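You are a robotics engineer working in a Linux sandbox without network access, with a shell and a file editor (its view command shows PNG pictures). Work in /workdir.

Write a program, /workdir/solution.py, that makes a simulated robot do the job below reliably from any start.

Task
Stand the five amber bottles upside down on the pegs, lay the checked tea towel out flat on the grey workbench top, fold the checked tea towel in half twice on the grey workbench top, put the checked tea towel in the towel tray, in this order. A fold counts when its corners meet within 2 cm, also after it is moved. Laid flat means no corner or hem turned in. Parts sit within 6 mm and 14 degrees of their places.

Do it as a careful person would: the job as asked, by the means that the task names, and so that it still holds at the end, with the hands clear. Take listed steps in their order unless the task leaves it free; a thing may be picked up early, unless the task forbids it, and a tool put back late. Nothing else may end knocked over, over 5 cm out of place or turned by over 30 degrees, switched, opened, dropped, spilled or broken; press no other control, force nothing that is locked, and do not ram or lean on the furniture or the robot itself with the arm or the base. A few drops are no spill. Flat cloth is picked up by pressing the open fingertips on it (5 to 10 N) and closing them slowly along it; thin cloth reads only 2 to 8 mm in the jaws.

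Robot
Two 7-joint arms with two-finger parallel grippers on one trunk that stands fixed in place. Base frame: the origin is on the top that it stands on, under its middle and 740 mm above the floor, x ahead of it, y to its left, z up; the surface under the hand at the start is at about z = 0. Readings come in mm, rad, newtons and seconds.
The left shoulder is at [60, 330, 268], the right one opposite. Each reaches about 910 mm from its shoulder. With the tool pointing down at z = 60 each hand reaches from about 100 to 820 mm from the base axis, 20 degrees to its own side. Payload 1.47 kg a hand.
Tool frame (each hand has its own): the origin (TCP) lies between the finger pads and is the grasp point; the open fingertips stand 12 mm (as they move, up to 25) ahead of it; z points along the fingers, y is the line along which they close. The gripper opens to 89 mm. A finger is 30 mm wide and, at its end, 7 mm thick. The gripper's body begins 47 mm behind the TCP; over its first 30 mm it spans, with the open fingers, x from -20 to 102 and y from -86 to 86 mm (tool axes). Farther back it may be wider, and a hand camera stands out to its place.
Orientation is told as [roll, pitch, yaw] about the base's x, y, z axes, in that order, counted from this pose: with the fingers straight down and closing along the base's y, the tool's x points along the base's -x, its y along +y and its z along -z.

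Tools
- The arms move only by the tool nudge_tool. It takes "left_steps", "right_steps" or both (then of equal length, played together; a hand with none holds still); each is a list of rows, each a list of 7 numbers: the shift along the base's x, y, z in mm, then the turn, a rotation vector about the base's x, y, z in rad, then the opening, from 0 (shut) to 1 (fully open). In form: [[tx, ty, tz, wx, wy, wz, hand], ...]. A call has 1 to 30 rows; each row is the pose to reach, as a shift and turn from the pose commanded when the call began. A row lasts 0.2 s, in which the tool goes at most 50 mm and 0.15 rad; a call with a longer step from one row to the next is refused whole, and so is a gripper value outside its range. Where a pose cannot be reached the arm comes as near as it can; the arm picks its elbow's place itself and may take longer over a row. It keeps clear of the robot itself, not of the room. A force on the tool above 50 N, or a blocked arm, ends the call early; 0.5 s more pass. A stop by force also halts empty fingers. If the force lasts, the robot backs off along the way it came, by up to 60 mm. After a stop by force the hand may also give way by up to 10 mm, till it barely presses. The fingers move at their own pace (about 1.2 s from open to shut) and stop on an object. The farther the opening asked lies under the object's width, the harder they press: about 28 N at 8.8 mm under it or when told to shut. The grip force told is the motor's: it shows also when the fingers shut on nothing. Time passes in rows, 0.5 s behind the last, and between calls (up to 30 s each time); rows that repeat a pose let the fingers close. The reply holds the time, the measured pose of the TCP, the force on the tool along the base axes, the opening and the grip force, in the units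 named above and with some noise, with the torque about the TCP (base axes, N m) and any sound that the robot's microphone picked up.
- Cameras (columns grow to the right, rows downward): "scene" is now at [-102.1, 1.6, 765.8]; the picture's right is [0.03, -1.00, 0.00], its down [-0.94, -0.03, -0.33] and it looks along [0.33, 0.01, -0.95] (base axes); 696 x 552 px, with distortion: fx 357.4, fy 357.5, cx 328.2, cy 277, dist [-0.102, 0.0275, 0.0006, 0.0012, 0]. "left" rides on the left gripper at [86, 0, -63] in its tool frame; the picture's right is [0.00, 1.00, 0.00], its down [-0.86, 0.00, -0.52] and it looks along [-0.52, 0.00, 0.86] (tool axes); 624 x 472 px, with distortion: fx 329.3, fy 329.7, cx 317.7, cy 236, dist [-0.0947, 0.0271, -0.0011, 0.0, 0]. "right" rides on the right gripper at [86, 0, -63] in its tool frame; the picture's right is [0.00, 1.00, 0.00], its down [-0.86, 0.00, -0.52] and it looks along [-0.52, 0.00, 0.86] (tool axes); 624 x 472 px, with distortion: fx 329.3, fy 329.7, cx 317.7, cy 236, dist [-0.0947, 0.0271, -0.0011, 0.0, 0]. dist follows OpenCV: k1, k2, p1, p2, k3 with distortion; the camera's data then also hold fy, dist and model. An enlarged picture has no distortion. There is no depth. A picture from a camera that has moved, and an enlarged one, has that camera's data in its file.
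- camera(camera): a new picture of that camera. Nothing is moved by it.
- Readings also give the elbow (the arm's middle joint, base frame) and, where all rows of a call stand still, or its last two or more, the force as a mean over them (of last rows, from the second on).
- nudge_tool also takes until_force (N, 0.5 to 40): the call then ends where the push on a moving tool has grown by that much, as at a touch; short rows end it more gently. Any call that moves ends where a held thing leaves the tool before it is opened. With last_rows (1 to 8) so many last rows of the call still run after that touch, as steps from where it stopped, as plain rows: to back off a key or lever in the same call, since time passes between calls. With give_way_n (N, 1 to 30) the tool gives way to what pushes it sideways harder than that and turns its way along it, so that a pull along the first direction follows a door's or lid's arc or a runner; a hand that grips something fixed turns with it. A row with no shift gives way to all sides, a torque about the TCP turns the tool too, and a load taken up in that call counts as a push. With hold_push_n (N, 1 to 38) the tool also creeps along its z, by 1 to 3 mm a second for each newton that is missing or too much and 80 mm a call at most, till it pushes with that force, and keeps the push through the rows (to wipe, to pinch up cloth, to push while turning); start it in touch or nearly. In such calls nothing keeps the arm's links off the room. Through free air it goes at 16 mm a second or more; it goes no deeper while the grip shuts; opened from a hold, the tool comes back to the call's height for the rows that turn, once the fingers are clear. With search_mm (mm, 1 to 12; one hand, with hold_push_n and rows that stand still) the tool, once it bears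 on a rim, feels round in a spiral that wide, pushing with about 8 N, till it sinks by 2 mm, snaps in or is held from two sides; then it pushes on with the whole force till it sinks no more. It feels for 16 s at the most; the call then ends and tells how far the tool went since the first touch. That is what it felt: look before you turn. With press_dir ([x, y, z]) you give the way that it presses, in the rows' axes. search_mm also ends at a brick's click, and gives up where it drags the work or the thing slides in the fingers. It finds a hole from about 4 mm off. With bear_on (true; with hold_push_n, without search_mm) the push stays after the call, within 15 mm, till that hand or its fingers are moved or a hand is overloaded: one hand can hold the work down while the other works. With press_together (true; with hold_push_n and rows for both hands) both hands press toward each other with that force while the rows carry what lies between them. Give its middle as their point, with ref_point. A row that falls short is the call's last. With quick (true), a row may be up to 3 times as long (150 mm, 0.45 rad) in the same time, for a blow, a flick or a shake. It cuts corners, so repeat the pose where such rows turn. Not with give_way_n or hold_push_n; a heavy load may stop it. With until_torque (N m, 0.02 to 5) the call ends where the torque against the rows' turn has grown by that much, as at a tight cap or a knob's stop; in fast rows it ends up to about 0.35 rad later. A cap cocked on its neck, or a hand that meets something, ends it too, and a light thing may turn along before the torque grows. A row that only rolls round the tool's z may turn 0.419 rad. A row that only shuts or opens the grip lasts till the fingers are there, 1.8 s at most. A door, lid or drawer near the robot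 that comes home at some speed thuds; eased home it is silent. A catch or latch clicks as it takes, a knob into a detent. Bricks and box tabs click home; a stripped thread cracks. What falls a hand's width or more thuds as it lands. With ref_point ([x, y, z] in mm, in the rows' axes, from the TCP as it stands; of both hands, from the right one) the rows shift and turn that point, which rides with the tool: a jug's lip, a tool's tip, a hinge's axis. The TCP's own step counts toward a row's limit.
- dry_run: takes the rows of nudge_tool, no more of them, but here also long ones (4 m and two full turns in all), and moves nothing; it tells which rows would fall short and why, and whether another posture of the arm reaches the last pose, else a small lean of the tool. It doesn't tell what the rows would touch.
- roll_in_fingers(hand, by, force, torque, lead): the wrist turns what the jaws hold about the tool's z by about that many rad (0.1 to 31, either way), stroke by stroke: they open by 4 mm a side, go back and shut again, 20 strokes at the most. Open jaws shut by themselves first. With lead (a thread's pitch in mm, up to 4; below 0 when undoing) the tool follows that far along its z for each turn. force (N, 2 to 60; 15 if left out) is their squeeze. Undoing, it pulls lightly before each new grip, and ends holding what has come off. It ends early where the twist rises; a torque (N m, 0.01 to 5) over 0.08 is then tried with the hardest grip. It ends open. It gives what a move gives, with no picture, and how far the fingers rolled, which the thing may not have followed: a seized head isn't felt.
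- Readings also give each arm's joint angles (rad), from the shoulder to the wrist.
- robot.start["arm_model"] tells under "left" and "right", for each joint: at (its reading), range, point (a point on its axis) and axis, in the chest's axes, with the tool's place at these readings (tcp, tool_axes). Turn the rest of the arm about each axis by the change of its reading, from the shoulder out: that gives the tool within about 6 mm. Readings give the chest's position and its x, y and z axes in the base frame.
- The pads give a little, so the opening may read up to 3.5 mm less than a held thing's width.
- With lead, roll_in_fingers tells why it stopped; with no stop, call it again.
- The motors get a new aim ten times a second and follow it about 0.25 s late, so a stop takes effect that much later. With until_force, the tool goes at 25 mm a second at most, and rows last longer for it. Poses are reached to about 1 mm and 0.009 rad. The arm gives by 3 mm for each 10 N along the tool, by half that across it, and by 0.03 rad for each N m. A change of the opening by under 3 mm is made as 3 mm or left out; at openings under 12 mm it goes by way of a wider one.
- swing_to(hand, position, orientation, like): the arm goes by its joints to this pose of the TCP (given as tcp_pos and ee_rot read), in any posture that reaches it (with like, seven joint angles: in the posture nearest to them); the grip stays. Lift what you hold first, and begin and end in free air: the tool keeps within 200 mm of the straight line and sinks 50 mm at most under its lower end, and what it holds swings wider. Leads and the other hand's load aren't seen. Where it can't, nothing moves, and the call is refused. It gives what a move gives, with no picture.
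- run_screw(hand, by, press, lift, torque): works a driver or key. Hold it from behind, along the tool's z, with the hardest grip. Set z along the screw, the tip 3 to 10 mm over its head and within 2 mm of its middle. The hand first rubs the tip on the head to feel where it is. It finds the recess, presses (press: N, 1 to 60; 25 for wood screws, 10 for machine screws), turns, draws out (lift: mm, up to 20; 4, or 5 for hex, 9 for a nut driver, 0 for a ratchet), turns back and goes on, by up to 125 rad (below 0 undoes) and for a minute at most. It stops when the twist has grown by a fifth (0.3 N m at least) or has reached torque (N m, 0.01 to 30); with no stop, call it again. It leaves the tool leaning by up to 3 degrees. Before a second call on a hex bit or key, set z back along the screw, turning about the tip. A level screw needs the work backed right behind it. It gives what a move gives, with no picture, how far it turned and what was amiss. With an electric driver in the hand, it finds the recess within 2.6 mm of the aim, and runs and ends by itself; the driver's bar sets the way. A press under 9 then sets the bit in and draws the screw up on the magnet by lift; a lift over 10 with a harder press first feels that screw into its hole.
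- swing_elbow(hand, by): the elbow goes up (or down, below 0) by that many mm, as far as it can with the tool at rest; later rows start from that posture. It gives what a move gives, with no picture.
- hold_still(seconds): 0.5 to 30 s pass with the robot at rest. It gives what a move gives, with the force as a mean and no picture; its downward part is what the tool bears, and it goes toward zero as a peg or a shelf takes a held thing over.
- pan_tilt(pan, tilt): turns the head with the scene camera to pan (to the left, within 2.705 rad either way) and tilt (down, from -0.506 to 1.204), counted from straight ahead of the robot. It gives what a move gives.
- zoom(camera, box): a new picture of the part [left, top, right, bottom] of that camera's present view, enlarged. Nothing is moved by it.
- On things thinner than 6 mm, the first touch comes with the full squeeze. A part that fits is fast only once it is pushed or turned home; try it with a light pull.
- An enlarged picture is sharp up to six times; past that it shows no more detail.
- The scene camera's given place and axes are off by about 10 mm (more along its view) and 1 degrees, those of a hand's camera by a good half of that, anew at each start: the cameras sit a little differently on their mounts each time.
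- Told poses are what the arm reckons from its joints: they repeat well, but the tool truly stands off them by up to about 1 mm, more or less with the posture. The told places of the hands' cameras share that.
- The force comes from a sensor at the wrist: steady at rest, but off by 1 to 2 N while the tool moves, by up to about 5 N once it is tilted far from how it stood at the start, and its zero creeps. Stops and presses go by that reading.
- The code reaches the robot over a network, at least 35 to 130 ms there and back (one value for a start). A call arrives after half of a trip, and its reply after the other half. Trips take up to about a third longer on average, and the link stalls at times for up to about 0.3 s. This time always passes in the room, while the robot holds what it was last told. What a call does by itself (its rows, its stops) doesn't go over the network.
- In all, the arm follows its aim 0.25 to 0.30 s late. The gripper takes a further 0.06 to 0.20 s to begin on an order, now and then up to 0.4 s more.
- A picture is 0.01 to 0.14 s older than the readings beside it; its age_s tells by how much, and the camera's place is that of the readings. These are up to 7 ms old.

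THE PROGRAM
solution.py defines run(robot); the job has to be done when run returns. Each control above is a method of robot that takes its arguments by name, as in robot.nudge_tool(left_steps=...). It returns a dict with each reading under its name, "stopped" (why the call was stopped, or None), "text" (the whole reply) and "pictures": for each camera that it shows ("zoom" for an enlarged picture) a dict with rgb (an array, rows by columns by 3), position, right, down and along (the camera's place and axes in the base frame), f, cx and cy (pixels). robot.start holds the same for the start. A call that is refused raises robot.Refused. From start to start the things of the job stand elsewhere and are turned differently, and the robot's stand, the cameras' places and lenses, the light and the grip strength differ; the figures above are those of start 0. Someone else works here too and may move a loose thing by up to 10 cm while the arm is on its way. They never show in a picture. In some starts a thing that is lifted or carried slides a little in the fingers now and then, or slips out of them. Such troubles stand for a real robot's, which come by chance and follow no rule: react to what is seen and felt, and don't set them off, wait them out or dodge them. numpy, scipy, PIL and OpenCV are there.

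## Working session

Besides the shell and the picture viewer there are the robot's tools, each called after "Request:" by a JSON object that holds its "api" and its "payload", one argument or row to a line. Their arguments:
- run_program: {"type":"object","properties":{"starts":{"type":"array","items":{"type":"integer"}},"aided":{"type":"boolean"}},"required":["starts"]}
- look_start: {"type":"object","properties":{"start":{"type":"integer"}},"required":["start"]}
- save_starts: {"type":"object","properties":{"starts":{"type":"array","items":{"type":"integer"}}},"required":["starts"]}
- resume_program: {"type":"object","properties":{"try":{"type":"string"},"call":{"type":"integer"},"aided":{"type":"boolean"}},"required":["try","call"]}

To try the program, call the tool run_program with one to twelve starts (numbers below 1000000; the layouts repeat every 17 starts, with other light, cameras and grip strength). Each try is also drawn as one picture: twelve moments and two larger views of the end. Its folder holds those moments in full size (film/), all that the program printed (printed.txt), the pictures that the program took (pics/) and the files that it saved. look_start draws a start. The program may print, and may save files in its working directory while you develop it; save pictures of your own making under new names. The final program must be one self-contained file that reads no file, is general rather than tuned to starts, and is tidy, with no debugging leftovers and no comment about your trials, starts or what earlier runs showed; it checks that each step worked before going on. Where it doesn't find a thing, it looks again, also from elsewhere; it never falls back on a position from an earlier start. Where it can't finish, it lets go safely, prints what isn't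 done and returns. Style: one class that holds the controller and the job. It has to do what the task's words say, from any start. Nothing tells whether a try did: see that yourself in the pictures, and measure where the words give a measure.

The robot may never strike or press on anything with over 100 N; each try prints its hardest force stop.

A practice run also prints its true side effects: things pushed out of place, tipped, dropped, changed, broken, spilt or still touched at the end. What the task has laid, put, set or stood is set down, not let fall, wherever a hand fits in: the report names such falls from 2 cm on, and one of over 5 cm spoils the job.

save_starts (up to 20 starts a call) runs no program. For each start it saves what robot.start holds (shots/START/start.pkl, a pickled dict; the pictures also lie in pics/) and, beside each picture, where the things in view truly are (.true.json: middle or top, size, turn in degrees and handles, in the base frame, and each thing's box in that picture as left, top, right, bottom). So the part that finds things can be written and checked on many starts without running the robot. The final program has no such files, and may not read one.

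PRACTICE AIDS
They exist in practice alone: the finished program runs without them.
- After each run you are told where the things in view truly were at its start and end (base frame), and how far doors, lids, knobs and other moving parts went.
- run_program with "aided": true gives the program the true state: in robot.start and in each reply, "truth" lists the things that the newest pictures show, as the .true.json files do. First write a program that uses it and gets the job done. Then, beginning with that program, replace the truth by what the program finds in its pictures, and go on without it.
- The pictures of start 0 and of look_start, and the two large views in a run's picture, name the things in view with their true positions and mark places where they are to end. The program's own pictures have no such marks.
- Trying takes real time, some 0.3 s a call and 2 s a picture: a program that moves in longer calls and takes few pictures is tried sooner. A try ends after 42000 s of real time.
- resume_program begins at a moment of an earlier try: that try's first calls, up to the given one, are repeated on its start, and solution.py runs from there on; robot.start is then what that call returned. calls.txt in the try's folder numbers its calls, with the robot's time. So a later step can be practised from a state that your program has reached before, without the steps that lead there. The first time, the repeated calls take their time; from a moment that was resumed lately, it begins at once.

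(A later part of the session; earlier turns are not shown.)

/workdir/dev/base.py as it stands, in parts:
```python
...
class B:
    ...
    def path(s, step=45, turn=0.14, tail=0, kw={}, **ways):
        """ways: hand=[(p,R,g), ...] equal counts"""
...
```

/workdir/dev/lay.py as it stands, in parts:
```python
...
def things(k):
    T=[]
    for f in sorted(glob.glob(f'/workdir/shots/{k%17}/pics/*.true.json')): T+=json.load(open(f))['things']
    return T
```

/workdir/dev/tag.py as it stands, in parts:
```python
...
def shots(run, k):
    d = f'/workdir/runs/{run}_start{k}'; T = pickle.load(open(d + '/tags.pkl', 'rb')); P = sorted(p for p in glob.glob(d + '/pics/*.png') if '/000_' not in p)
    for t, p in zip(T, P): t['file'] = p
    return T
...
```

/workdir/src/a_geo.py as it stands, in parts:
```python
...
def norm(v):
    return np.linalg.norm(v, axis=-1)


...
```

```bash
cd /workdir; cat dev/e10.py dev/e9.py
```

```text
def box(b, pts):
    c = b.r.start['pictures']['scene']; d = np.array(pts, float) - c['position']; uv = np.c_[c['cx'] + c['f'] * (d @ c['right']) / (d @ c['along']), c['cy'] + c['f'] * (d @ c['down']) / (d @ c['along'])]
    return [int(v) for v in (*np.maximum(uv.min(0), 0), *np.minimum(uv.max(0), [695, 551]))]
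def survey(b, yc):
    r = np.array(b.thing('rack')['centre'][:2]); B = np.mean([t['centre'][:2] for t in b.truth if 'bottle' in t['name']], 0); c = (r * .6 + B * .4)
    b.move(left=at('left', [440, 330, 320], .8, 1), right=at('right', [430, -90 + min(0, yc), 330], 1.4, 1))
    b.cam('scene', 'scene'); b.zoom('scene', box(b, [[x, B[1] + y, z] for x in (120, 540) for y in (-190, 190) for z in (0, 90)]), 'bottles')
    b.zoom('scene', box(b, [[x, B[1] + 400 + y, 0] for x in (120, 420) for y in (-190, 190)]), 'heap')
    for y in (1.4, PI, 4.9):
        b.move(right=at('right', [*(c + vec(y + PI) * 45 + [20, 0]), 250], y, 1), tail=1); b.cam('right', 'hand%.0f' % y)
def pair(b, pts, a, s, yaw, step=25, tail=0):
    """both hands side by side; the line from right to left has angle a + 90 degrees"""
    return b.path(step=step, tail=tail, **{h: [at(h, [*(np.array(q[:2]) + SG[h] * vec(a + PI / 2) * s / 2), q[2]], yaw[h] + a) for q in pts] for h in HH})
def job(b):
    k = b.start_no(); yc = b.yc = YC[k]; 
    i = [13, 9, 5, 3, 2, 7, 12, 0, 1, 8, 11, 14].index(k)
    survey(b, yc); b.cam('scene')
    w3, out3 = [(54, 2), (72, 2), (64, -14), (56, -24)][i % 4]; b.say('w3', w3, out3)
    s = to_short_side(b, yc, w3, out3)
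    if s > 290: return
    both(b, [(570, 330), (400, 160, .2), (300, 110, .3), (200, 80, .2), (145, 50, .1)], yc, s, .45)
    opening(b, HH, 60)
    b.path(**{h: [at(h, [380, yc + SG[h] * 150, 250], SG[h] * .6, None), at(h, [470, yc + SG[h] * 270, 320], SG[h] * 1.6, None)] for h in HH})
    b.shot('flat'); c = b.corners()
    far = sorted(np.argsort(-c[:, 0])[:2], key=lambda j: -c[j][1]); near = sorted(np.argsort(c[:, 0])[:2], key=lambda j: -c[j][1])
    if np.linalg.norm(c[far[0]] - c[far[1]]) < 280 or c[far][:, 0].min() < 400: return
    ey = unit(c[far[0]][:2] - c[far[1]][:2]); ex = unit(np.array([ey[1], -ey[0]]) + unit(c[far, :2].sum(0) - c[near, :2].sum(0))); ey = np.array([-ex[1], ex[0]]); a0 = ang(ex)
    m = c[far, :2].mean(0) - ex * 225; w = [44, 36, 50][i % 3]; b.say('w1', w)
    F = 'right' if yc > 0 else 'left'; N = other(F); turn = -SG[F] * PI / 2; Y = PI - turn; s = 264
    sg = -SG[F]
    for h in HH: swing(b, h, [400, yc + SG[h] * 200, 260], Y)
    pinch(b, high=150, **{h: (m + SG[h] * ey * s / 2, a0 + Y, w, [0, 0]) for h in HH})
    pair(b, [(*m, 150), (370, yc, 262)], 0, s, dict(left=Y, right=Y), 30)
    def turned(t, y, z): return {h: at(h, np.array([370, y, z]) + SG[h] * s / 2 * np.r_[vec(t + PI / 2), 0], Y + t, 0, (.12 if h == F else .05) * abs(t / turn)) for h in HH}
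    W = [turned(turn * f, yc - sg * 115 * f ** 2, 262) for f in (.25, .5, .75, 1)]
    b.path(step=40, tail=2, **{h: [q[h] for q in W] for h in HH}); b.shot('hang1', True)
    W = [turned(turn, yc - sg * 113, 238), turned(turn, yc - sg * 75, 212), turned(turn, yc + sg * 20, 120), turned(turn, yc + sg * 105, 36)]
    b.path(step=25, **{h: [q[h] for q in W] for h in HH})
    opening(b, HH, 56)
    b.move(**{F: at(F, [500, yc + SG[F] * 130, 270], PI, None), N: at(N, [330, yc + SG[N] * 170, 250], PI, None)})
    Q = -sg * PI / 2
    for h in (F, N): swing(b, h, [470, yc + SG[h] * 270, 320], Q)
    b.shot('fold1'); c = b.corners()
    if np.ptp(c[:, 1]) > 90: return
    o = np.argsort(c[:, 0]); A = c[o[:2], :2].mean(0); Bf = c[o[2:], :2].mean(0); ex = unit(Bf - A); ey = np.array([-ex[1], ex[0]]) * sg; a0 = ang(ex); m = (A + Bf) / 2
    V = ['A', 'C', 'B', 'D', 'E', 'C', 'A', 'B', 'C', 'A', 'D', 'E'][i]; b.say('fold2', V); YY = dict(left=Q, right=Q); ym = yc + 5
    if V in 'ABE':
        w = 84 if V != 'E' else 56; P = {N: (m + ey * 206, a0 + Q, w, [0, 0]), F: (m + ey * 18, a0 + Q, w, [0, 0])}; s = 188
        if V == 'E':
            P[F] = (m + ey * 19 - ex * 8, a0 + PI, 44, [0, 0]); YY[F] = PI; s = 180; P[N] = (m + ey * 212, a0 + Q, w, [0, 0])
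        pinch(b, high=150, f=dict(A=4, B=14, E=7)[V], n=dict(A=1, B=8, E=3)[V], **P); b.cam(F, 'p2'); b.tw('p2')
        c0 = m + ey * 112
        pair(b, [(*c0, 110), (310, ym, 180)], 0, s, YY, 25, 1); b.shot('hang2', True)
        pair(b, [(315, ym, 160), (365, ym, 135), (490, ym, 38)], 0, s, YY, 20)
        opening(b, HH, 66)
    else:
        w = 52; P = {N: (Bf + ey * 206 - ex * (w / 2 - 3), a0 + Q, w, [0, 0])}; s = 186
        if V == 'D': P[F] = (Bf + ey * 14 - ex * (w / 2 - 3), a0 + Q, w, [0, 0])
        else: P[F] = (Bf + vec(a0 + sg * PI * .75) * (w / 2 - 2), a0 + Q * 1.5, w, [0, 0]); YY[F] = Q * 1.5; s = 178
        pinch(b, high=150, **P); b.cam(F, 'p2'); b.tw('p2')
        pair(b, [(450, ym, 170), (470, ym, 310)], 0, s, YY, 30, 2)
        pair(b, [(465, ym, 285), (420, ym, 255), (325, ym, 165)], 0, s, YY, 22)
        b.shot('half'); c = b.corners(); T = c[o[:2], :2].mean(0); tip = c[o[2:], :2].mean(0); p = b.pose(F)[0][:2]
        goal = T - (tip - p) - (np.array([18., -18 * sg]) if V == 'C' else np.array([22., 0])); goal = goal + [0, sg * s / 2]
        pair(b, [(goal[0] - 25, goal[1], 70), (*goal, 33)], 0, s, YY, 20)
        b.cam(F, 'over'); b.tw('over')
        opening(b, HH, 66)
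    park(b, yc); b.shot('fold2'); c = b.corners(); o = c[:, :2].mean(0)
    b.zoom('scene', box(b, [[o[0] + x, o[1] + y, 0] for x in (-90, 90) for y in (-70, 110)]), 'stack')
    if np.linalg.norm(c[:, :2] - o, axis=1).max() > 70: return
    b.cam('scene'); T = b.thing('tray', 'top'); t = np.array(T['top'][:2]); ta = np.radians(T['yaw'] - 90)
    K = ['spine', 'side'][[0, 1, 1, 0, 1, 0, 1, 0, 1, 0, 1, 0][i]]; b.say('carry', K); d = 1 if V in 'ABE' else -1; YY = dict(left=Q, right=Q)
    if K == 'spine': e = o[0] + d * 152; w = 76
    else: d = -d; e = d * (d * c[:, 0]).max(); w = 64
    x = e - d * (w / 2 - 8); s = 188
    pinch(b, high=150, **{F: ([x, o[1] + sg * 16], Q, w, [0, 0]), N: ([x, o[1] + sg * (16 + s)], Q, w, [0, 0])}); b.say('held', b.last['left_gripper_width'], b.last['right_gripper_width'])
    u = vec(ta) * d
    pair(b, [(x - d * 30, o[1] + sg * 110, 110), (x - d * 70, o[1] + sg * 110, 195)], 0, s, YY, 25)
    def over(pts, step, tail=0): b.path(step=step, tail=tail, **{h: [(np.r_[t + u * a + SG[h] * vec(ta + PI / 2) * s / 2, z], lean(Q + ta, *dict(left=([-1, 0], np.interp(t[0] + u[0] * a, [210, 300, 380], [.6, .3, .1])), right=([0.1, 1], np.interp(t[1], [230, 430], [.15, .5])))[h]), 0) for a, z in pts] for h in HH})
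    over([(-90, 195)], 35, 2); b.shot('hang3', True)
    over([(-90, 160), (-50, 130), (65, 42)], 20)
    opening(b, HH, 60)
    b.move(right=at('right', [430, -100, 300], Q, None), left=at('left', [420, 560, 250], Q, None))
    swing(b, 'left', [330, 640, 200], PI)
    b.yc = t[1]; b.shot('tray')
def park(b, yc):
    b.path(**{h: [at(h, [400, yc + SG[h] * 150, 250], yaw_of(b, h), None), at(h, [470, yc + SG[h] * 270, 320], SG[h] * 1.6, None)] for h in HH})
def opening(b, hs, w, dz=70):
    b.rows(**{h: [[0, 0, 0, 0, 0, 0, w / 88.8]] + [[0, 0, z, 0, 0, 0, w / 88.8] for z in (10, 35, dz)] for h in hs})
def drag(b, x, ym, dx, yaw):
    g = 40 / 88.8
    a = max(np.interp(np.hypot(x + min(dx) - 60, ym + SG[h] * 108 - BASE[h][1]), [110, 150, 200, 250, 300], [.7, .6, .4, .2, 0]) for h in HH)
    R = {h: lean(yaw[h], [-1, 0], a) for h in HH}; z = 25 * np.cos(a) + 15 * np.sin(a) + 3; x += 25 * np.sin(a) - 15 * np.cos(a) * (a > .02)
    b.path(tail=1, **{h: [at(h, [x + 30, ym + SG[h] * 108, 110], yaw[h], g), ([x, ym + SG[h] * 108, z], R[h], g)] for h in HH})
    rows = []
    for d in dx:
        x0 = rows[-1][0] if rows else 0; n = int(np.ceil(abs(d - x0) / 14)); rows += [[x0 + (d - x0) * (i + 1) / n, 0, 0, 0, 0, 0, g] for i in range(n)]
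    b.rows(kw=dict(hold_push_n=5, press_dir=[0, 0, -1]), **{h: [[0, 0, 0, 0, 0, 0, g]] * 6 + rows + rows[-1:] for h in HH})
    b.path(**{h: [at(h, b.pose(h)[0] + [0, 0, 70], yaw[h], g)] for h in HH})
def job(b):
    k = b.start_no(); yc = b.yc = YC[k]
    i = [13, 9, 5, 3, 2, 7, 12, 0, 1, 8, 11, 14].index(k)
    s = to_short_side(b, yc)
    if s > 290: return
    if i not in (2, 5, 6):
        both(b, [(420, 490), (270, 500, .3), (160, 490, .3)], yc, s, .45, 35, 2)
        b.shot('high', True)
        both(b, [(165, 455, .3), (215, 405, .3), (400, 215), (572, 40)], yc, s, .45, 25)
        opening(b, HH, 60, 80)
        park(b, yc); b.shot('over'); c = b.corners(); near = np.argsort(c[:, 0])[:2]; xn = c[near, 0].mean()
        drag(b, xn + 45, c[near, 1].mean(), [72 - xn], dict(left=0, right=0))
    else:
        both(b, [(570, 330), (400, 160, .2), (300, 110, .3), (200, 80, .2), (140, 40, .1)], yc, s, .45)
        opening(b, HH, 56)
        park(b, yc); b.shot('over'); c = b.corners(); far = np.argsort(-c[:, 0])[:2]
        drag(b, 300, c[far, 1].mean(), [70, 0], dict(left=0, right=0))
    park(b, yc); b.shot('flat'); c = b.corners()
    far = sorted(np.argsort(-c[:, 0])[:2], key=lambda j: -c[j][1]); near = sorted(np.argsort(c[:, 0])[:2], key=lambda j: -c[j][1])
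    if np.linalg.norm(c[far[0]] - c[far[1]]) < 240 or c[far][:, 0].min() < 400: return
    M = [(c[f][:2] + c[n][:2]) / 2 for f, n in zip(far, near)]; ey = unit(M[0] - M[1]); a0 = ang(ey) - PI / 2
    w = [60, 60, 60, 44][i % 4]; b.say('w1', w)
    P = {h: (m - SG[h] * ey * 22, a0 + SG[h] * PI / 2, w, [0, 0]) for h, m in zip(HH, M)}
    pinch(b, high=160, **P); s = np.linalg.norm(P['left'][0] - P['right'][0]); x = (M[0][0] + M[1][0]) / 2
    both(b, [(x, 150), (x + 60, 265), (520, 265)], yc, s, PI / 2, 30, 1)
    b.shot('hang1', True)
    both(b, [(495, 228), (245, 34)], yc, s, PI / 2, 25)
    opening(b, HH, 70)
    park(b, yc); b.shot('fold1'); c = b.corners()
    if c[:, 0].min() < 380: return
    L = c[[far[0], near[0]], :2].mean(0); R = c[[far[1], near[1]], :2].mean(0); ey = unit(L - R); ex = np.array([ey[1], -ey[0]]); a0 = ang(ex); m = (L + R) / 2
    ins = [16, 20][i % 2]; w = [60, 76][i // 2 % 2]; b.say('ins', ins, 'w2', w)
    F = 'right' if yc > 0 else 'left'; N = other(F); sg = -SG[F]
    b.move(**{N: at(N, [300, yc + sg * 150, 250], a0, w / 88.8), F: at(F, [470, yc - sg * 200, 250], a0 + PI, w / 88.8)})
    P = {F: (m - ex * ins, a0 + PI, w, [0, 0]), N: (m - ex * (222 - ins), a0, w, [0, 0])}
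    pinch(b, high=160, **P); b.tw('p2')
    X = {F: 460, N: 460 - (222 - 2 * ins)}; Y = {F: lean(PI, [-1, 0], .2), N: lean(0, [1, 0], .0)}; X[F] += 5
    def two(pts, step, tail=0): b.path(step=step, tail=tail, **{h: [([X[h], y, z], Y[h], 0) for y, z in pts] for h in HH})
    two([(m[1], 110), (m[1] - sg * 20, 180), (yc - sg * 95, 180)], 25, 1)
    b.shot('hang2', True)
    two([(yc - sg * 85, 156), (yc + sg * 85, 36)], 20)
    opening(b, HH, 76)
    b.move(**{N: at(N, [310, yc + sg * 200, 250], 0, None), F: at(F, [470, yc - sg * 220, 300], PI, None)})
    b.move(**{N: at(N, [420, yc + sg * 280, 300], SG[N] * PI / 2, None)})
    b.shot('fold2'); c = b.corners(); o = c[:, :2].mean(0)
    if np.linalg.norm(c[:, :2] - o, axis=1).max() > 90: return
    b.cam('scene'); T = b.thing('tray', 'top'); t = np.array(T['top'][:2]); ta = np.radians(T['yaw'] - 90)
    C = i % 3; b.say('carry', C); w = 70; out = [4, -12][i % 2]
    e, d, Lh = [(o + [-112, sg * 155], sg * PI / 2, 155), (o + [0, sg * 78], 0, 225), (o + [-222, sg * 78], PI, 225)][C]
    yaw = [PI, PI / 2, PI / 2][C]
    pinch(b, high=160, left=(e - vec(d) * (w / 2 - out), yaw, w, [0, 0])); p = b.pose('left')[0]; u = vec(d + ta); H = Lh - 10
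    b.path(step=30, tail=1, left=[at('left', [*(p[:2] - vec(d) * 40), 120], yaw), at('left', [*(p[:2] - vec(d) * Lh * .6), H + 60], yaw), at('left', [*(t - u * (Lh / 2 + 20)), H + 60], yaw + ta)])
    b.shot('hang3', True)
    b.path(step=22, left=[at('left', [*(t - u * (Lh / 2 + 20)), H + 10], yaw + ta), at('left', [*(t + u * (Lh / 2 - 30)), 42], yaw + ta)])
    opening(b, ['left'], 66)
    b.move(left=at('left', [430, 80, 320], PI / 2, None))
    b.yc = t[1]; b.shot('tray')
```

```bash
cd /workdir; cat dev/lg.sh dev/pn.py dev/off.py dev/tag.py dev/lay.py dev/mont.py; ls runs | tr '\n' ' '; df -h /workdir | tail -1
```

```text
#!/bin/bash
# lg.sh run k : the notes, stops and the moves' ends in short
grep -v "^  File\|^    [~a-z]\|   bottle \[" /workdir/runs/$1_start$2/log.txt | grep "^   \|stopped\|Error" | sed 's/the commanded pose.*far along as//; s/the force on the tool changed by as much as was asked;/FORCE/; s/ q\[.*//' | cut -c1-${3:-150}
"""pn.py run out cols width k:n,n ... : montage by call number"""
import sys, subprocess; sys.path.insert(0,'/workdir/dev')
from tag import *
run,out,cols,w=sys.argv[1:5]; fs=[]
for a in sys.argv[5:]:
    k,ns=a.split(':'); T=shots(run,k)
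    for n in ns.split(','): fs+=[t['file'] for t in T if str(t.get('n'))==n or t['tag']==n]
subprocess.run(['python3','/workdir/dev/mont.py',out,cols,w,*fs])
import sys,pickle,time; sys.path.insert(0,'/workdir/dev'); from tag import *
from kin import Mock
exec(open('/workdir/solution.py').read())
def mkjob(k): return Job(Mock(k%17,False))
def mk(job,t):
    job.now=t['rep']
    if 'err' in t: job.camera_error[t['cam']]=t['err'].copy()
    return job.view(t['cam'],load(t))
"""tag.py run tags(comma) out cols width starts... : montage"""
import sys, glob, pickle, subprocess, numpy as np
from PIL import Image
def shots(run, k):
    d = f'/workdir/runs/{run}_start{k}'; T = pickle.load(open(d + '/tags.pkl', 'rb')); P = sorted(p for p in glob.glob(d + '/pics/*.png') if '/000_' not in p)
    for t, p in zip(T, P): t['file'] = p
    return T
def load(t): return dict(t['pic'], rgb=np.array(Image.open(t['file']).convert('RGB')))
if __name__ == '__main__':
    run, tags, out, cols, w = sys.argv[1:6]; fs = []
    for tag in tags.split(','):
        for k in sys.argv[6:]: fs += [t['file'] for t in shots(run, k) if t['tag'] == tag][-1:]
    subprocess.run(['python3', '/workdir/dev/mont.py', out, cols, w, *fs])
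def byn(run, k, n): return [t for t in shots(run, k) if t.get('n') == n][0]
import json, glob, numpy as np
def things(k):
    T=[]
    for f in sorted(glob.glob(f'/workdir/shots/{k%17}/pics/*.true.json')): T+=json.load(open(f))['things']
    return T
import sys
from PIL import Image, ImageDraw
out, cols, w = sys.argv[1], int(sys.argv[2]), int(sys.argv[3]); fs = sys.argv[4:]
ims = [Image.open(f).convert('RGB') for f in fs]
ims = [i.resize((w, int(i.height * w / i.width)), Image.LANCZOS) for i in ims]
h = max(i.height for i in ims); rows = (len(ims) + cols - 1) // cols
M = Image.new('RGB', (w * cols, h * rows))
for k, (i, f) in enumerate(zip(ims, fs)):
    ImageDraw.Draw(i).text((3, 3), '/'.join(f.split('/')[-3:]).replace('pics/', '').replace('runs/', '').replace('.png', ''), fill='yellow', font_size=13, stroke_width=1, stroke_fill='black'); M.paste(i, ((k % cols) * w, (k // cols) * h))
M.save(out)
002_start0 003_start2 004_start13 004_start2 005_start13 005_start3 005_start5 005_start9 006_start13 007_start12 007_start13 007_start15 007_start2 007_start3 007_start5 007_start7 007_start9 008_start13 008_start2 008_start3 008_start5 008_start7 008_start9 009_start13 009_start2 009_start3 009_start5 009_start7 009_start9 010_start0 010_start10 010_start12 010_start13 010_start15 010_start16 010_start2 010_start3 010_start4 010_start5 010_start7 010_start9 011_start0 011_start10 011_start12 011_start13 011_start15 011_start16 011_start2 011_start3 011_start4 011_start5 011_start7 011_start9 012_start0 012_start1 012_start11 012_start12 012_start13 012_start14 012_start2 012_start3 012_start5 012_start7 012_start8 012_start9 013_start0 013_start1 013_start11 013_start12 013_start13 013_start14 013_start2 013_start3 013_start5 013_start7 013_start8 013_start9 014_start1 014_start10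 014_start12 014_start13 015_start1 015_start10 015_start12 015_start13 015_start3 015_start4 /dev/vda        252G  2.5G   79G   3% /
```

```bash
cd /workdir; dev/lg.sh 015 10 200 | head -60; grep -n "pick_bottle" runs/015_start10/log.txt | cut -c1-260 | sed -n 1,24p
```

```text
   rack [225.11, -206.06, 94.73, 0.12, 0.0, 0.0] [1.0, 1.0, 1.0]
   cal [3.33, 1.31, 4.7, -0.0, -0.0, 0.0] [225.2, -206.36, 94.35, 0.12, 0.0, 0.0]
   order [0, 1, 2, 3, 4] [16.0, 15.0, 15.0, 12.0, 16.0]
   order [4, 3, 2, 1, 0] [16.0, 10.0, 12.0, -2.0, -0.0]
   order [0, 1, 2, 3, 4] [12.0, 15.0, 15.0, 16.0, -2.0]
   order [4, 3, 2, 1, 0] [12.0, -2.0, 12.0, 15.0, -2.0]
   plan 0 16 [26.0, -125.07]
   held [-0.59, 0.0, 0.0, 0.06, -0.0, -0.23] 1.0 [-0.49, 0.0, -0.34] [-20.55, 0.0, 11.62] [0.9, 0.0, 0.43]
   close [0.21, -2.42, 1.28, 0.0, 0.0, 0.0] 1.0
   held [-0.39, -0.28, 0.0, 0.07, -0.0, -0.14] 1.0 [-0.43, 0.0, -0.01] [-20.55, 0.0, 11.62] [0.9, 0.0, 0.43]
   stands True
   settled [0.0, 0.0, 0.0, 0.0, 0.0, 0.0]
   rack [219.6, -206.06, 94.47, 0.12, 0.07, -0.0] [1.0, 1.0, 1.0]
   plan 1 14.85 [26.0, -138.5]
#46 pick_bottle nudge t=74.2 r7 stopped in row 9 (right hand): FORCE  t r[389.8, -323.0, 53.0][0.002, 0.457, 3.086] F[0.0, -0.1, -0.5] w43.7
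   rack [219.64, -205.79, 94.1, 0.12, 0.07, 0.0] [1.0, 1.0, 1.0]
   order [1, 2, 3, 4] [14.0, 16.0, 12.0, 16.0]
   order [4, 3, 2, 1] [14.0, 10.0, -5.0, -1.0]
   order [1, 2, 3, 4] [12.0, 16.0, 14.0, 13.0]
   order [4, 3, 2, 1] [12.0, -5.0, 12.0, 8.0]
   plan 1 13.52 [26.0, -138.48]
#64 pick_bottle nudge t=100.0 r8 stopped in row 9 (right hand): FORCE  t r[389.9, -323.0, 51.2][-0.003, 0.454, 3.086] F[-0.6, -0.7, 0.5] w42.5
   rack [219.73, -205.79, 94.21, 0.12, 0.07, -0.0] [1.0, 1.0, 1.0]
   order [1, 2, 3, 4] [14.0, 15.0, 13.0, 16.0]
   order [4, 3, 2, 1] [14.0, 10.0, -6.0, -1.0]
   order [1, 2, 3, 4] [13.0, 15.0, 15.0, 13.0]
   order [4, 3, 2, 1] [13.0, -5.0, 12.0, 8.0]
   plan 1 13.83 [26.0, -138.51]
#82 pick_bottle nudge t=125.5 r8 stopped in row 10 (right hand): FORCE   r[390.7, -322.2, 52.7][-0.002, 0.452, 3.086] F[0.4, -1.1, 0.1] w43.7
   rack [219.56, -205.5, 94.17, 0.12, 0.07, -0.0] [1.0, 1.0, 1.0]
   order [1, 2, 3, 4] [14.0, 15.0, 12.0, 16.0]
   order [4, 3, 2, 1] [14.0, 10.0, -5.0, -1.0]
   order [1, 2, 3, 4] [12.0, 15.0, 15.0, 13.0]
   order [4, 3, 2, 1] [12.0, -5.0, 12.0, 8.0]
   plan 1 13.85 [26.0, -138.4]
#100 pick_bottle nudge t=151.3 r9 stopped in row 9 (right hand): FORCE  t r[389.7, -322.8, 51.5][-0.002, 0.458, 3.087] F[0.6, -1.1, 0.0] w43.2
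   rack [219.64, -205.7, 94.02, 0.12, 0.07, -0.0] [1.0, 1.0, 1.0]
   order [1, 2, 3, 4] [14.0, 15.0, 12.0, 16.0]
   order [4, 3, 2, 1] [14.0, 10.0, -5.0, -1.0]
   order [1, 2, 3, 4] [12.0, 15.0, 15.0, 13.0]
   order [4, 3, 2, 1] [12.0, -5.0, 12.0, 8.0]
   plan 1 13.74 [26.0, -138.46]
#118 pick_bottle nudge t=177.3 r9 stopped in row 9 (right hand): FORCE  t r[390.0, -322.7, 51.6][0.003, 0.454, 3.082] F[0.5, -1.9, 0.3] w43.7
   rack [219.68, -205.6, 94.33, 0.12, 0.07, -0.0] [1.0, 1.0, 1.0]
   order [1, 2, 3, 4] [14.0, 16.0, 12.0, 16.0]
   order [4, 3, 2, 1] [14.0, 10.0, -6.0, -2.0]
   order [1, 2, 3, 4] [12.0, 15.0, 15.0, 13.0]
   order [4, 3, 2, 1] [12.0, -5.0, 12.0, 8.0]
   plan 1 13.76 [26.0, -138.46]
#136 pick_bottle nudge t=203.4 r10 stopped in row 9 (right hand): FORCE  t r[390.4, -323.0, 52.0][0.0, 0.461, 3.088] F[0.2, -0.8, -0.2] w43.7
RuntimeError: 4 bottles are not on their pegs
25:#14 pick_bottle swing t=24.7 r16  r[384.9, -377.3, 239.8][-0.003, 0.0, 3.088] F[0.2, 0.0, 0.0] w88.8 q[-0.08, -0.5, -0.06, 2.47, -0.03, 1.16, -0.07]
26:#15 pick_bottle nudge t=26.3 r6  r[385.5, -377.2, 120.4][0.002, 0.45, 3.082] F[-0.6, 0.0, -0.9] w49.9 q[-0.08, -0.55, -0.11, 3.07, -0.03, 0.16, -0.1]
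27:#16 pick_bottle camer t=26.3 r1  
33:#17 pick_bottle nudge t=28.0 r6  r[386.4, -377.1, 89.8][0.002, 0.459, 3.091] F[-0.6, -0.1, -0.6] w46.8 q[-0.02, -0.37, -0.17, 3.09, -0.01, -0.04, -0.13]
34:#18 pick_bottle nudge t=30.5 r10  r[386.9, -377.9, 46.9][0.001, 0.452, 3.089] F[-1.0, -2.1, 1.9] w46.8 q[0.2, -0.08, -0.44, 3.08, -0.16, -0.31, -0.03]
35:#19 pick_bottle nudge t=31.9 r9  r[386.8, -377.1, 45.9][0.0, 0.45, 3.089] F[-0.6, 0.2, -0.6] w36.0 q[0.21, -0.08, -0.45, 3.07, -0.17, -0.31, -0.02]
64:#42 pick_bottle swing t=68.5 r9  r[389.5, -323.3, 239.9][0.0, 0.0, 3.089] F[0.5, 0.3, 0.2] w88.8 q[-0.04, -0.49, 0.06, 2.47, 0.03, 1.16, 0.05]
65:#43 pick_bottle nudge t=70.0 r5  r[389.2, -322.8, 120.5][0.003, 0.448, 3.087] F[-0.1, 0.1, -0.5] w49.9 q[-0.05, -0.54, 0.12, 3.07, 0.03, 0.16, 0.09]
66:#44 pick_bottle camer t=70.0 r1  
72:#45 pick_bottle nudge t=71.8 r4  r[389.6, -321.8, 90.4][-0.007, 0.457, 3.091] F[-0.2, -0.2, -0.6] w43.9 q[-0.06, -0.37, 0.12, 3.09, 0.02, -0.04, 0.09]
73:#46 pick_bottle nudge t=74.2 r7 stopped in row 9 (right hand): the force on the tool changed by as much as was asked; the commanded pose now lies on the row's line, as far along as t r[389.8, -323.0, 53.0][0.002, 0.457, 3.086] F[0.0, -0.1, -0.5] w43.7 q[-0.
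96:#60 pick_bottle swing t=94.0 r9  r[387.8, -323.0, 239.9][-0.003, 0.002, 3.087] F[0.1, 0.1, 0.2] w88.8 q[-0.04, -0.5, 0.05, 2.48, 0.03, 1.16, 0.04]
97:#61 pick_bottle nudge t=95.6 r4  r[388.0, -322.2, 120.5][-0.002, 0.454, 3.077] F[-0.2, 0.2, -0.7] w49.7 q[-0.04, -0.55, 0.12, 3.08, 0.03, 0.16, 0.11]
98:#62 pick_bottle camer t=95.6 r1  
104:#63 pick_bottle nudge t=97.4 r4  r[389.8, -322.2, 90.1][0.007, 0.455, 3.091] F[0.0, 0.0, -0.7] w42.5 q[-0.1, -0.37, 0.17, 3.09, 0.01, -0.03, 0.12]
105:#64 pick_bottle nudge t=100.0 r8 stopped in row 9 (right hand): the force on the tool changed by as much as was asked; the commanded pose now lies on the row's line, as far along as t r[389.9, -323.0, 51.2][-0.003, 0.454, 3.086] F[-0.6, -0.7, 0.5] w42.5 q[
128:#78 pick_bottle swing t=119.5 r7  r[388.1, -322.5, 240.3][-0.005, 0.004, 3.088] F[0.4, 0.5, 0.0] w88.8 q[-0.04, -0.5, 0.06, 2.48, 0.04, 1.16, 0.04]
129:#79 pick_bottle nudge t=121.1 r5  r[387.6, -322.3, 120.0][0.009, 0.452, 3.091] F[-0.3, 0.2, -0.6] w49.7 q[-0.05, -0.55, 0.12, 3.08, 0.02, 0.16, 0.1]
130:#80 pick_bottle camer t=121.1 r1  
136:#81 pick_bottle nudge t=122.8 r4  r[388.8, -322.5, 90.7][-0.002, 0.452, 3.086] F[-0.1, 0.3, -0.6] w43.7 q[-0.08, -0.38, 0.14, 3.09, 0.02, -0.02, 0.1]
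137:#82 pick_bottle nudge t=125.5 r8 stopped in row 10 (right hand): the force on the tool changed by as much as was asked; the commanded pose now lies on the row's line, as far along as  r[390.7, -322.2, 52.7][-0.002, 0.452, 3.086] F[0.4, -1.1, 0.1] w43.7 q[-
160:#96 pick_bottle swing t=145.4 r10  r[387.8, -322.5, 239.3][-0.002, 0.0, 3.089] F[0.0, 0.0, -0.1] w88.3 q[-0.04, -0.5, 0.05, 2.48, 0.03, 1.16, 0.05]
161:#97 pick_bottle nudge t=147.0 r5  r[388.3, -321.9, 121.2][0.0, 0.45, 3.089] F[-0.1, -0.1, -0.5] w49.7 q[-0.04, -0.55, 0.1, 3.08, 0.02, 0.17, 0.09]
162:#98 pick_bottle camer t=147.0 r1  
```

```bash
cd /workdir; python3 - <<'E'
import sys; sys.path.insert(0,'dev')
from tag import *
T=shots('015',10)
for t in T:
    if t['tag']=='pick_bottle':
        print(t['n'], t['rep']['right_tcp_pos'], [(x['name'][-8:], x.get('centre'), x.get('yaw')) for x in t['truth'] if 'bottle' in x['name']][:5])
print([x for x in T[5]['truth'] if 'bottle' in x['name']][0])
print([x['name'] for x in T[0]['truth']])
E
```

```text
16 [385.5, -377.2, 120.4] [('r bottle', [418.0, -381.0, 27.0], 87.0), ('r bottle', [421.0, -326.0, 27.0], 87.0), ('r bottle', [423.0, -274.0, 27.0], 87.0), ('r bottle', [426.0, -222.0, 27.0], 87.0), ('r bottle', [428.0, -173.0, 27.0], 87.0)]
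44 [389.2, -322.8, 120.5] [('r bottle', [117.0, -220.0, 78.0], 141.0), ('r bottle', [421.0, -326.0, 27.0], 87.0), ('r bottle', [423.0, -274.0, 27.0], 87.0), ('r bottle', [426.0, -222.0, 27.0], 87.0), ('r bottle', [428.0, -173.0, 27.0], 87.0)]
62 [388.0, -322.2, 120.5] [('r bottle', [117.0, -220.0, 78.0], 141.0), ('r bottle', [421.0, -326.0, 27.0], 87.0), ('r bottle', [423.0, -276.0, 26.0], 85.0), ('r bottle', [426.0, -222.0, 27.0], 87.0), ('r bottle', [428.0, -173.0, 27.0], 87.0)]
80 [387.6, -322.3, 120.0] [('r bottle', [117.0, -220.0, 78.0], 141.0), ('r bottle', [421.0, -326.0, 27.0], 87.0), ('r bottle', [423.0, -276.0, 26.0], 84.0), ('r bottle', [426.0, -222.0, 27.0], 87.0), ('r bottle', [428.0, -173.0, 27.0], 87.0)]
98 [388.3, -321.9, 121.2] [('r bottle', [117.0, -220.0, 78.0], 141.0), ('r bottle', [421.0, -326.0, 27.0], 87.0), ('r bottle', [423.0, -276.0, 27.0], 84.0), ('r bottle', [426.0, -222.0, 27.0], 87.0), ('r bottle', [428.0, -173.0, 27.0], 87.0)]
116 [388.4, -322.2, 120.9] [('r bottle', [117.0, -220.0, 78.0], 141.0), ('r bottle', [421.0, -326.0, 27.0], 87.0), ('r bottle', [422.0, -276.0, 27.0], 84.0), ('r bottle', [426.0, -222.0, 27.0], 87.0), ('r bottle', [428.0, -173.0, 27.0], 87.0)]
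134 [388.2, -322.0, 121.2] [('r bottle', [117.0, -220.0, 78.0], 141.0), ('r bottle', [421.0, -326.0, 27.0], 87.0), ('r bottle', [422.0, -276.0, 26.0], 84.0), ('r bottle', [426.0, -222.0, 27.0], 87.0), ('r bottle', [428.0, -173.0, 27.0], 87.0)]
{'name': 'amber bottle', 'centre': [418.0, -381.0, 27.0], 'size': [36.0, 36.0, 92.0], 'yaw': 87.0, 'tilt': 90, 'foot_top_z': [8.0, 46.0]}
['draining rack', 'amber bottle', 'amber bottle', 'amber bottle', 'amber bottle', 'amber bottle', 'checked tea towel', 'grey workbench top', 'towel tray', 'towel tray', 'rinsing board', 'painted t-shirt']
```

```bash
cd /workdir; python3 dev/pn.py 015 /tmp/m.png 2 624 10:16,44,62,134; python3 - <<'E'
import sys; sys.path.insert(0,'dev')
from lay import things
for t in things(10):
    if 'board' in t['name'] or 'rack' in t['name']: print(t)
E
```

```text
{'name': 'draining rack', 'centre': [226.0, -207.0, 52.0], 'size': [270.0, 70.0, 85.0], 'yaw': -173.0, 'tilt': 0, 'foot_top_z': [9.0, 94.0], 'box': [-5, -8, 78, 139]}
{'name': 'rinsing board', 'centre': [349.0, -272.0, 8.0], 'size': [290.0, 254.0, 16.0], 'yaw': 87.0, 'tilt': 0, 'foot_top_z': [0.0, 16.0], 'box': [-6, -11, 136, 220]}
{'name': 'draining rack', 'centre': [226.0, -207.0, 52.0], 'size': [270.0, 70.0, 85.0], 'yaw': -173.0, 'tilt': 0, 'foot_top_z': [9.0, 94.0], 'box': [250, -15, 341, 146]}
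{'name': 'rinsing board', 'centre': [349.0, -272.0, 8.0], 'size': [290.0, 254.0, 16.0], 'yaw': 87.0, 'tilt': 0, 'foot_top_z': [0.0, 16.0], 'box': [97, -2, 378, 224]}
{'name': 'draining rack', 'centre': [226.0, -207.0, 52.0], 'size': [270.0, 70.0, 85.0], 'yaw': -173.0, 'tilt': 0, 'foot_top_z': [9.0, 94.0], 'box': [391, 194, 439, 300]}
{'name': 'rinsing board', 'centre': [349.0, -272.0, 8.0], 'size': [290.0, 254.0, 16.0], 'yaw': 87.0, 'tilt': 0, 'foot_top_z': [0.0, 16.0], 'box': [378, 163, 490, 256]}
```

View /tmp/m.png

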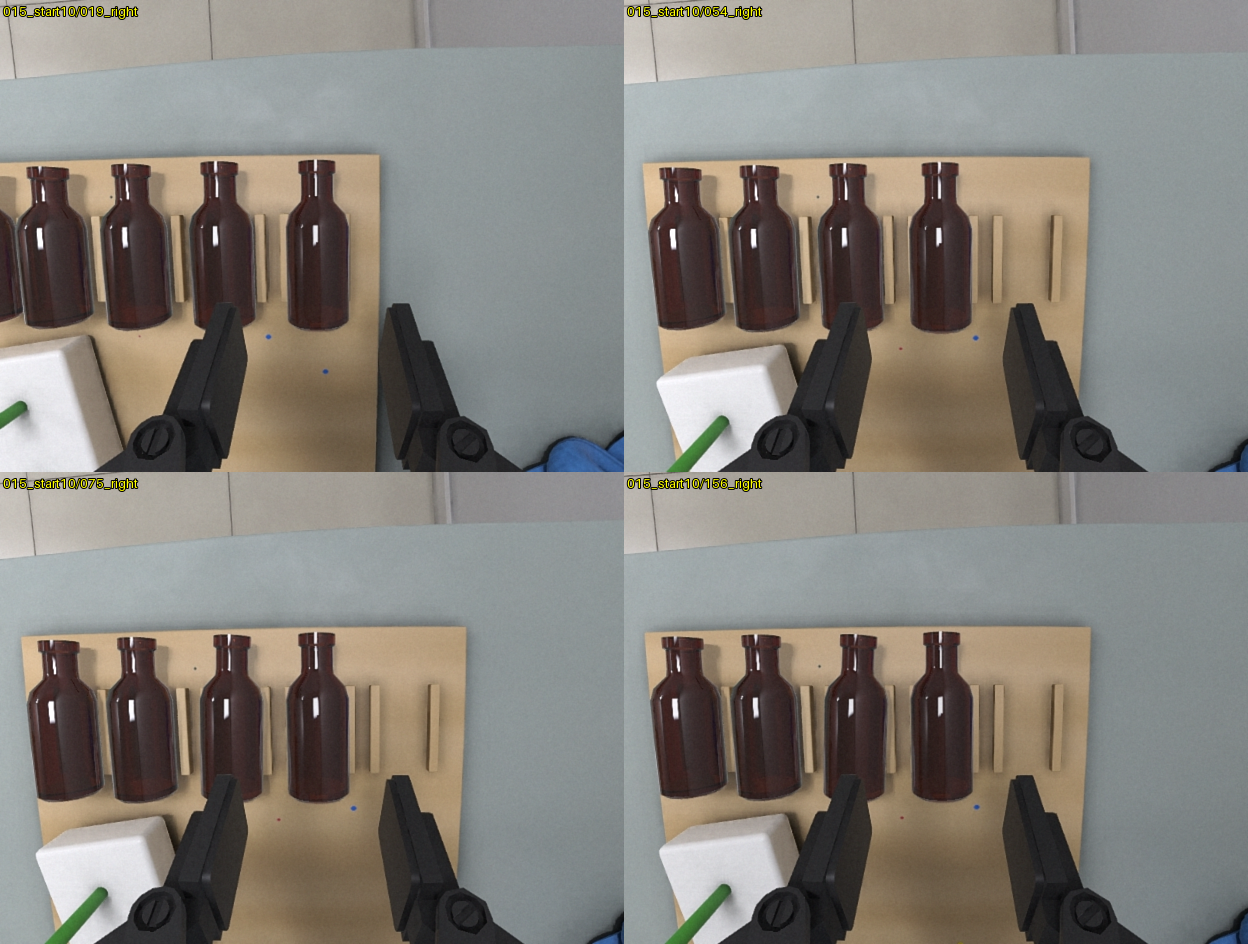

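```bash
cd /workdir; dev/lg.sh 015 3 170 | grep -v order | sed -n 1,42p; python3 - <<'E'
import sys; sys.path.insert(0,'dev')
from tag import *
T=shots('015',3)
last=None
for t in T:
    r=[(x['centre'],x['yaw'],x['tilt'],x['foot_top_z']) for x in t['truth'] if 'rack' in x['name']]
    if r and r!=last: print(t['n'],t['tag'],r); last=r
E
```

```text
   rack [263.32, -240.19, 92.89, 2.86, -0.0, -0.0] [1.0, 1.0, 1.0]
   cal [1.61, 1.62, 1.26, 0.0, -0.0, 0.0] [263.55, -240.72, 93.94, 2.87, -0.01, -0.01]
   plan 4 11.93 [31.0, -137.35]
   held [0.7, -3.21, 0.0, 0.67, -0.01, 0.18] 1.0 [-0.91, 0.0, 2.9] [-21.01, 0.0, 10.3] [0.86, 0.0, 0.51]
   close [-0.09, -0.98, 0.26, 0.0, 0.0, 0.0] 1.0
   held [-0.49, -0.14, 0.0, 0.61, -0.0, 0.47] 1.0 [-0.36, 0.0, -0.35] [-21.01, 0.0, 10.3] [0.86, 0.0, 0.51]
   stands True
   settled [-1.13, 1.72, 2.89, 0.0, -0.01, -0.01]
   plan 3 12.96 [31.0, -152.27]
   held [-0.65, -2.61, 0.0, 0.58, 0.0, 0.22] 1.0 [-1.9, 0.0, 1.9] [-20.43, 0.0, 10.21] [0.86, -0.0, 0.52]
   close [-0.2, 2.84, -0.8, 0.0, 0.0, 0.0] 1.0
   held [-0.67, -1.74, -0.0, 0.28, 0.0, 0.72] 1.0 [-1.49, 0.0, 1.17] [-20.43, 0.0, 10.21] [0.86, -0.0, 0.52]
#48 thread_bottle nudge t=81.7 r7 stopped in row 6 (right hand): FORCE  t r[230.9, -214.8, 168.3][0.005, -1.033, -2.665] F[-0.3, 0.0, 1.0] w34.8
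   rack [257.45, -240.34, 93.68, 2.87, 0.07, -0.01] [0.73, 0.79, 0.88]
   held [-0.49, -2.05, -0.0, 0.21, 0.0, 0.55] 1.0 [-1.57, 0.0, 1.65] [-20.43, 0.0, 10.21] [0.86, -0.0, 0.52]
   close [-0.19, -0.43, 0.54, 0.0, 0.0, 0.0] 1.0
   held [-0.65, 0.02, -0.0, 0.08, 0.01, 0.92] 1.0 [-0.56, 0.0, -0.33] [-20.43, 0.0, 10.21] [0.86, -0.0, 0.52]
   stands True
   settled [1.37, 0.45, 2.13, 0.0, -0.01, 0.0]
   plan 2 12.69 [26.0, -161.66]
   held [-0.8, -1.08, -0.0, 0.3, 0.0, 1.49] 1.0 [-1.26, 0.0, 0.76] [-20.57, -0.0, 11.8] [0.9, 0.0, 0.44]
   close [-0.2, -0.09, 0.09, 0.0, 0.0, 0.0] 1.0
   held [-0.87, -0.5, -0.01, 0.4, -0.0, 0.93] 0.84 [-1.31, 0.0, 0.71] [-20.57, -0.0, 11.8] [0.9, 0.0, 0.44]
#85 thread_bottle nudge t=139.6 r10 stopped in row 7 (right hand): FORCE  t r[271.7, -233.1, 167.3][0.07, -1.054, -2.88] F[0.3, 0.0, -0.3] w34.8
   rack [258.51, -240.0, 94.57, 2.86, 0.06, -0.01] [0.32, 0.33, 0.67]
   rack [258.13, -240.25, 94.0, 2.86, 0.07, -0.01] [0.33, 0.38, 0.73]
   rack [258.79, -240.32, 93.58, 2.87, 0.05, -0.01] [0.0, 0.56, 0.97]
   held [0.53, -2.73, -0.0, 0.51, -0.0, 1.98] 1.0 [-0.74, 0.0, 2.73] [-20.57, -0.0, 11.8] [0.9, 0.0, 0.44]
   close [2.53, 0.96, 2.41, 0.0, 0.0, 0.0] 1.0
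   held [-0.0, -0.19, -0.01, 0.31, 0.0, 2.69] 0.84 [-0.32, 0.0, 0.64] [-20.57, -0.0, 11.8] [0.9, 0.0, 0.44]
#119 thread_bottle nudge t=188.5 r7 stopped in row 5 (right hand): FORCE  t r[276.5, -231.7, 174.2][0.047, -1.072, -2.864] F[-0.2, 0.1, -0.2] w34.8
   rack [258.58, -239.95, 94.69, 2.86, 0.06, -0.01] [0.33, 0.35, 0.67]
   rack [258.12, -240.03, 94.59, 2.86, 0.07, -0.01] [0.33, 0.53, 0.77]
   rack [258.65, -240.26, 93.51, 2.86, 0.05, -0.01] [0.11, 0.56, 1.0]
   held [-1.1, -0.31, -0.0, 0.71, -0.0, 3.82] 1.0 [-1.18, 0.0, -0.09] [-20.57, -0.0, 11.8] [0.9, 0.0, 0.44]
   close [-4.18, -1.32, 0.45, 0.0, 0.0, 0.0] 1.0
   held [-0.66, -0.23, -0.04, 0.07, 0.01, 3.91] 0.84 [-2.1, 0.0, 2.66] [-20.57, -0.0, 11.8] [0.9, 0.0, 0.44]
#154 thread_bottle nudge t=239.9 r10 stopped in row 6 (right hand): FORCE  t r[269.8, -235.2, 139.9][0.026, -1.035, -2.839] F[-0.8, -0.5, 1.4] w34.8
   rack [257.95, -239.78, 93.51, 2.86, 0.07, -0.02] [0.33, 0.45, 0.77]
   rack [257.95, -240.38, 94.03, 2.87, 0.07, -0.01] [0.33, 0.52, 0.76]
   rack [258.73, -240.41, 93.75, 2.86, 0.05, -0.0] [0.17, 0.58, 1.0]
   held [-2.19, -0.35, -0.01, 0.64, 0.0, 5.29] 1.0 [-2.43, 0.0, -0.03] [-20.57, -0.0, 11.8] [0.9, 0.0, 0.44]
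3 find_rack [([264.0, -240.0, 52.0], 164.0, 0, [9.0, 94.0])]
34 stand_bottle [([261.0, -240.0, 52.0], 164.0, 4, [0.0, 104.0])]
```

```bash
cd /workdir; cat > /tmp/h.py <<'E'
import sys; sys.path.insert(0,'dev')
from tag import *
from scipy.spatial.transform import Rotation as R
run=sys.argv[1]
for k in sys.argv[2:]:
  T=shots(run,k)
  for t in T:
    if t['tag']=='thread_bottle':
        p=np.array(t['rep']['right_tcp_pos']); A=R.from_euler('xyz',t['rep']['right_ee_rot']).as_matrix()@np.diag([-1,1,-1.])
        b=min([x for x in t['truth'] if 'bottle' in x['name']], key=lambda x: np.linalg.norm(x['centre']-p))
        print(k,t['n'], np.round(A.T@(b['centre']-p),1), b['tilt'], t['rep']['right_gripper_width'], t['rep']['right_grip_force'])
E
python3 /tmp/h.py 015 3; python3 dev/pn.py 015 /tmp/m.png 3 416 3:23,25,27,80,82,84,114,116,118,149,151,186
```

```text
3 22 [18.6 -0.  31.3] 179 35.6 28.2
3 24 [18.6  0.1 31.8] 180 35.6 28.1
3 26 [18.   0.  32.4] 179 35.6 27.5
3 43 [17.8  0.1 33.3] 179 34.8 27.8
3 45 [17.3 -0.2 32.6] 179 34.8 27.4
3 47 [17.4 -0.3 33.5] 179 34.8 27.9
3 59 [17.6  0.  32.8] 176 34.8 28.1
3 61 [17.5  0.3 33.3] 176 34.8 28.3
3 63 [17.4  0.5 33.5] 176 34.8 28.2
3 80 [18.5 -0.3 32. ] 178 34.8 27.8
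3 82 [19.  -0.3 33. ] 178 34.8 28.1
3 84 [18.6  0.2 32.8] 178 34.8 28.1
3 114 [19.3 -0.3 37.2] 178 34.8 28.0
3 116 [18.4 -0.3 37.5] 178 34.8 28.0
3 118 [18.8 -0.1 37.4] 178 34.8 28.0
3 148 [17.4 -0.3 40.1] 175 34.8 27.6
3 150 [17.3 -0.4 39.9] 175 34.8 27.8
3 152 [17.3 -0.1 39.6] 177 34.8 27.7
3 185 [14.9  0.  42.1] 171 34.8 27.6
3 187 [15.8 -0.4 42.3] 171 34.8 28.1
3 189 [14.6 -0.1 42.3] 177 34.8 27.5
```

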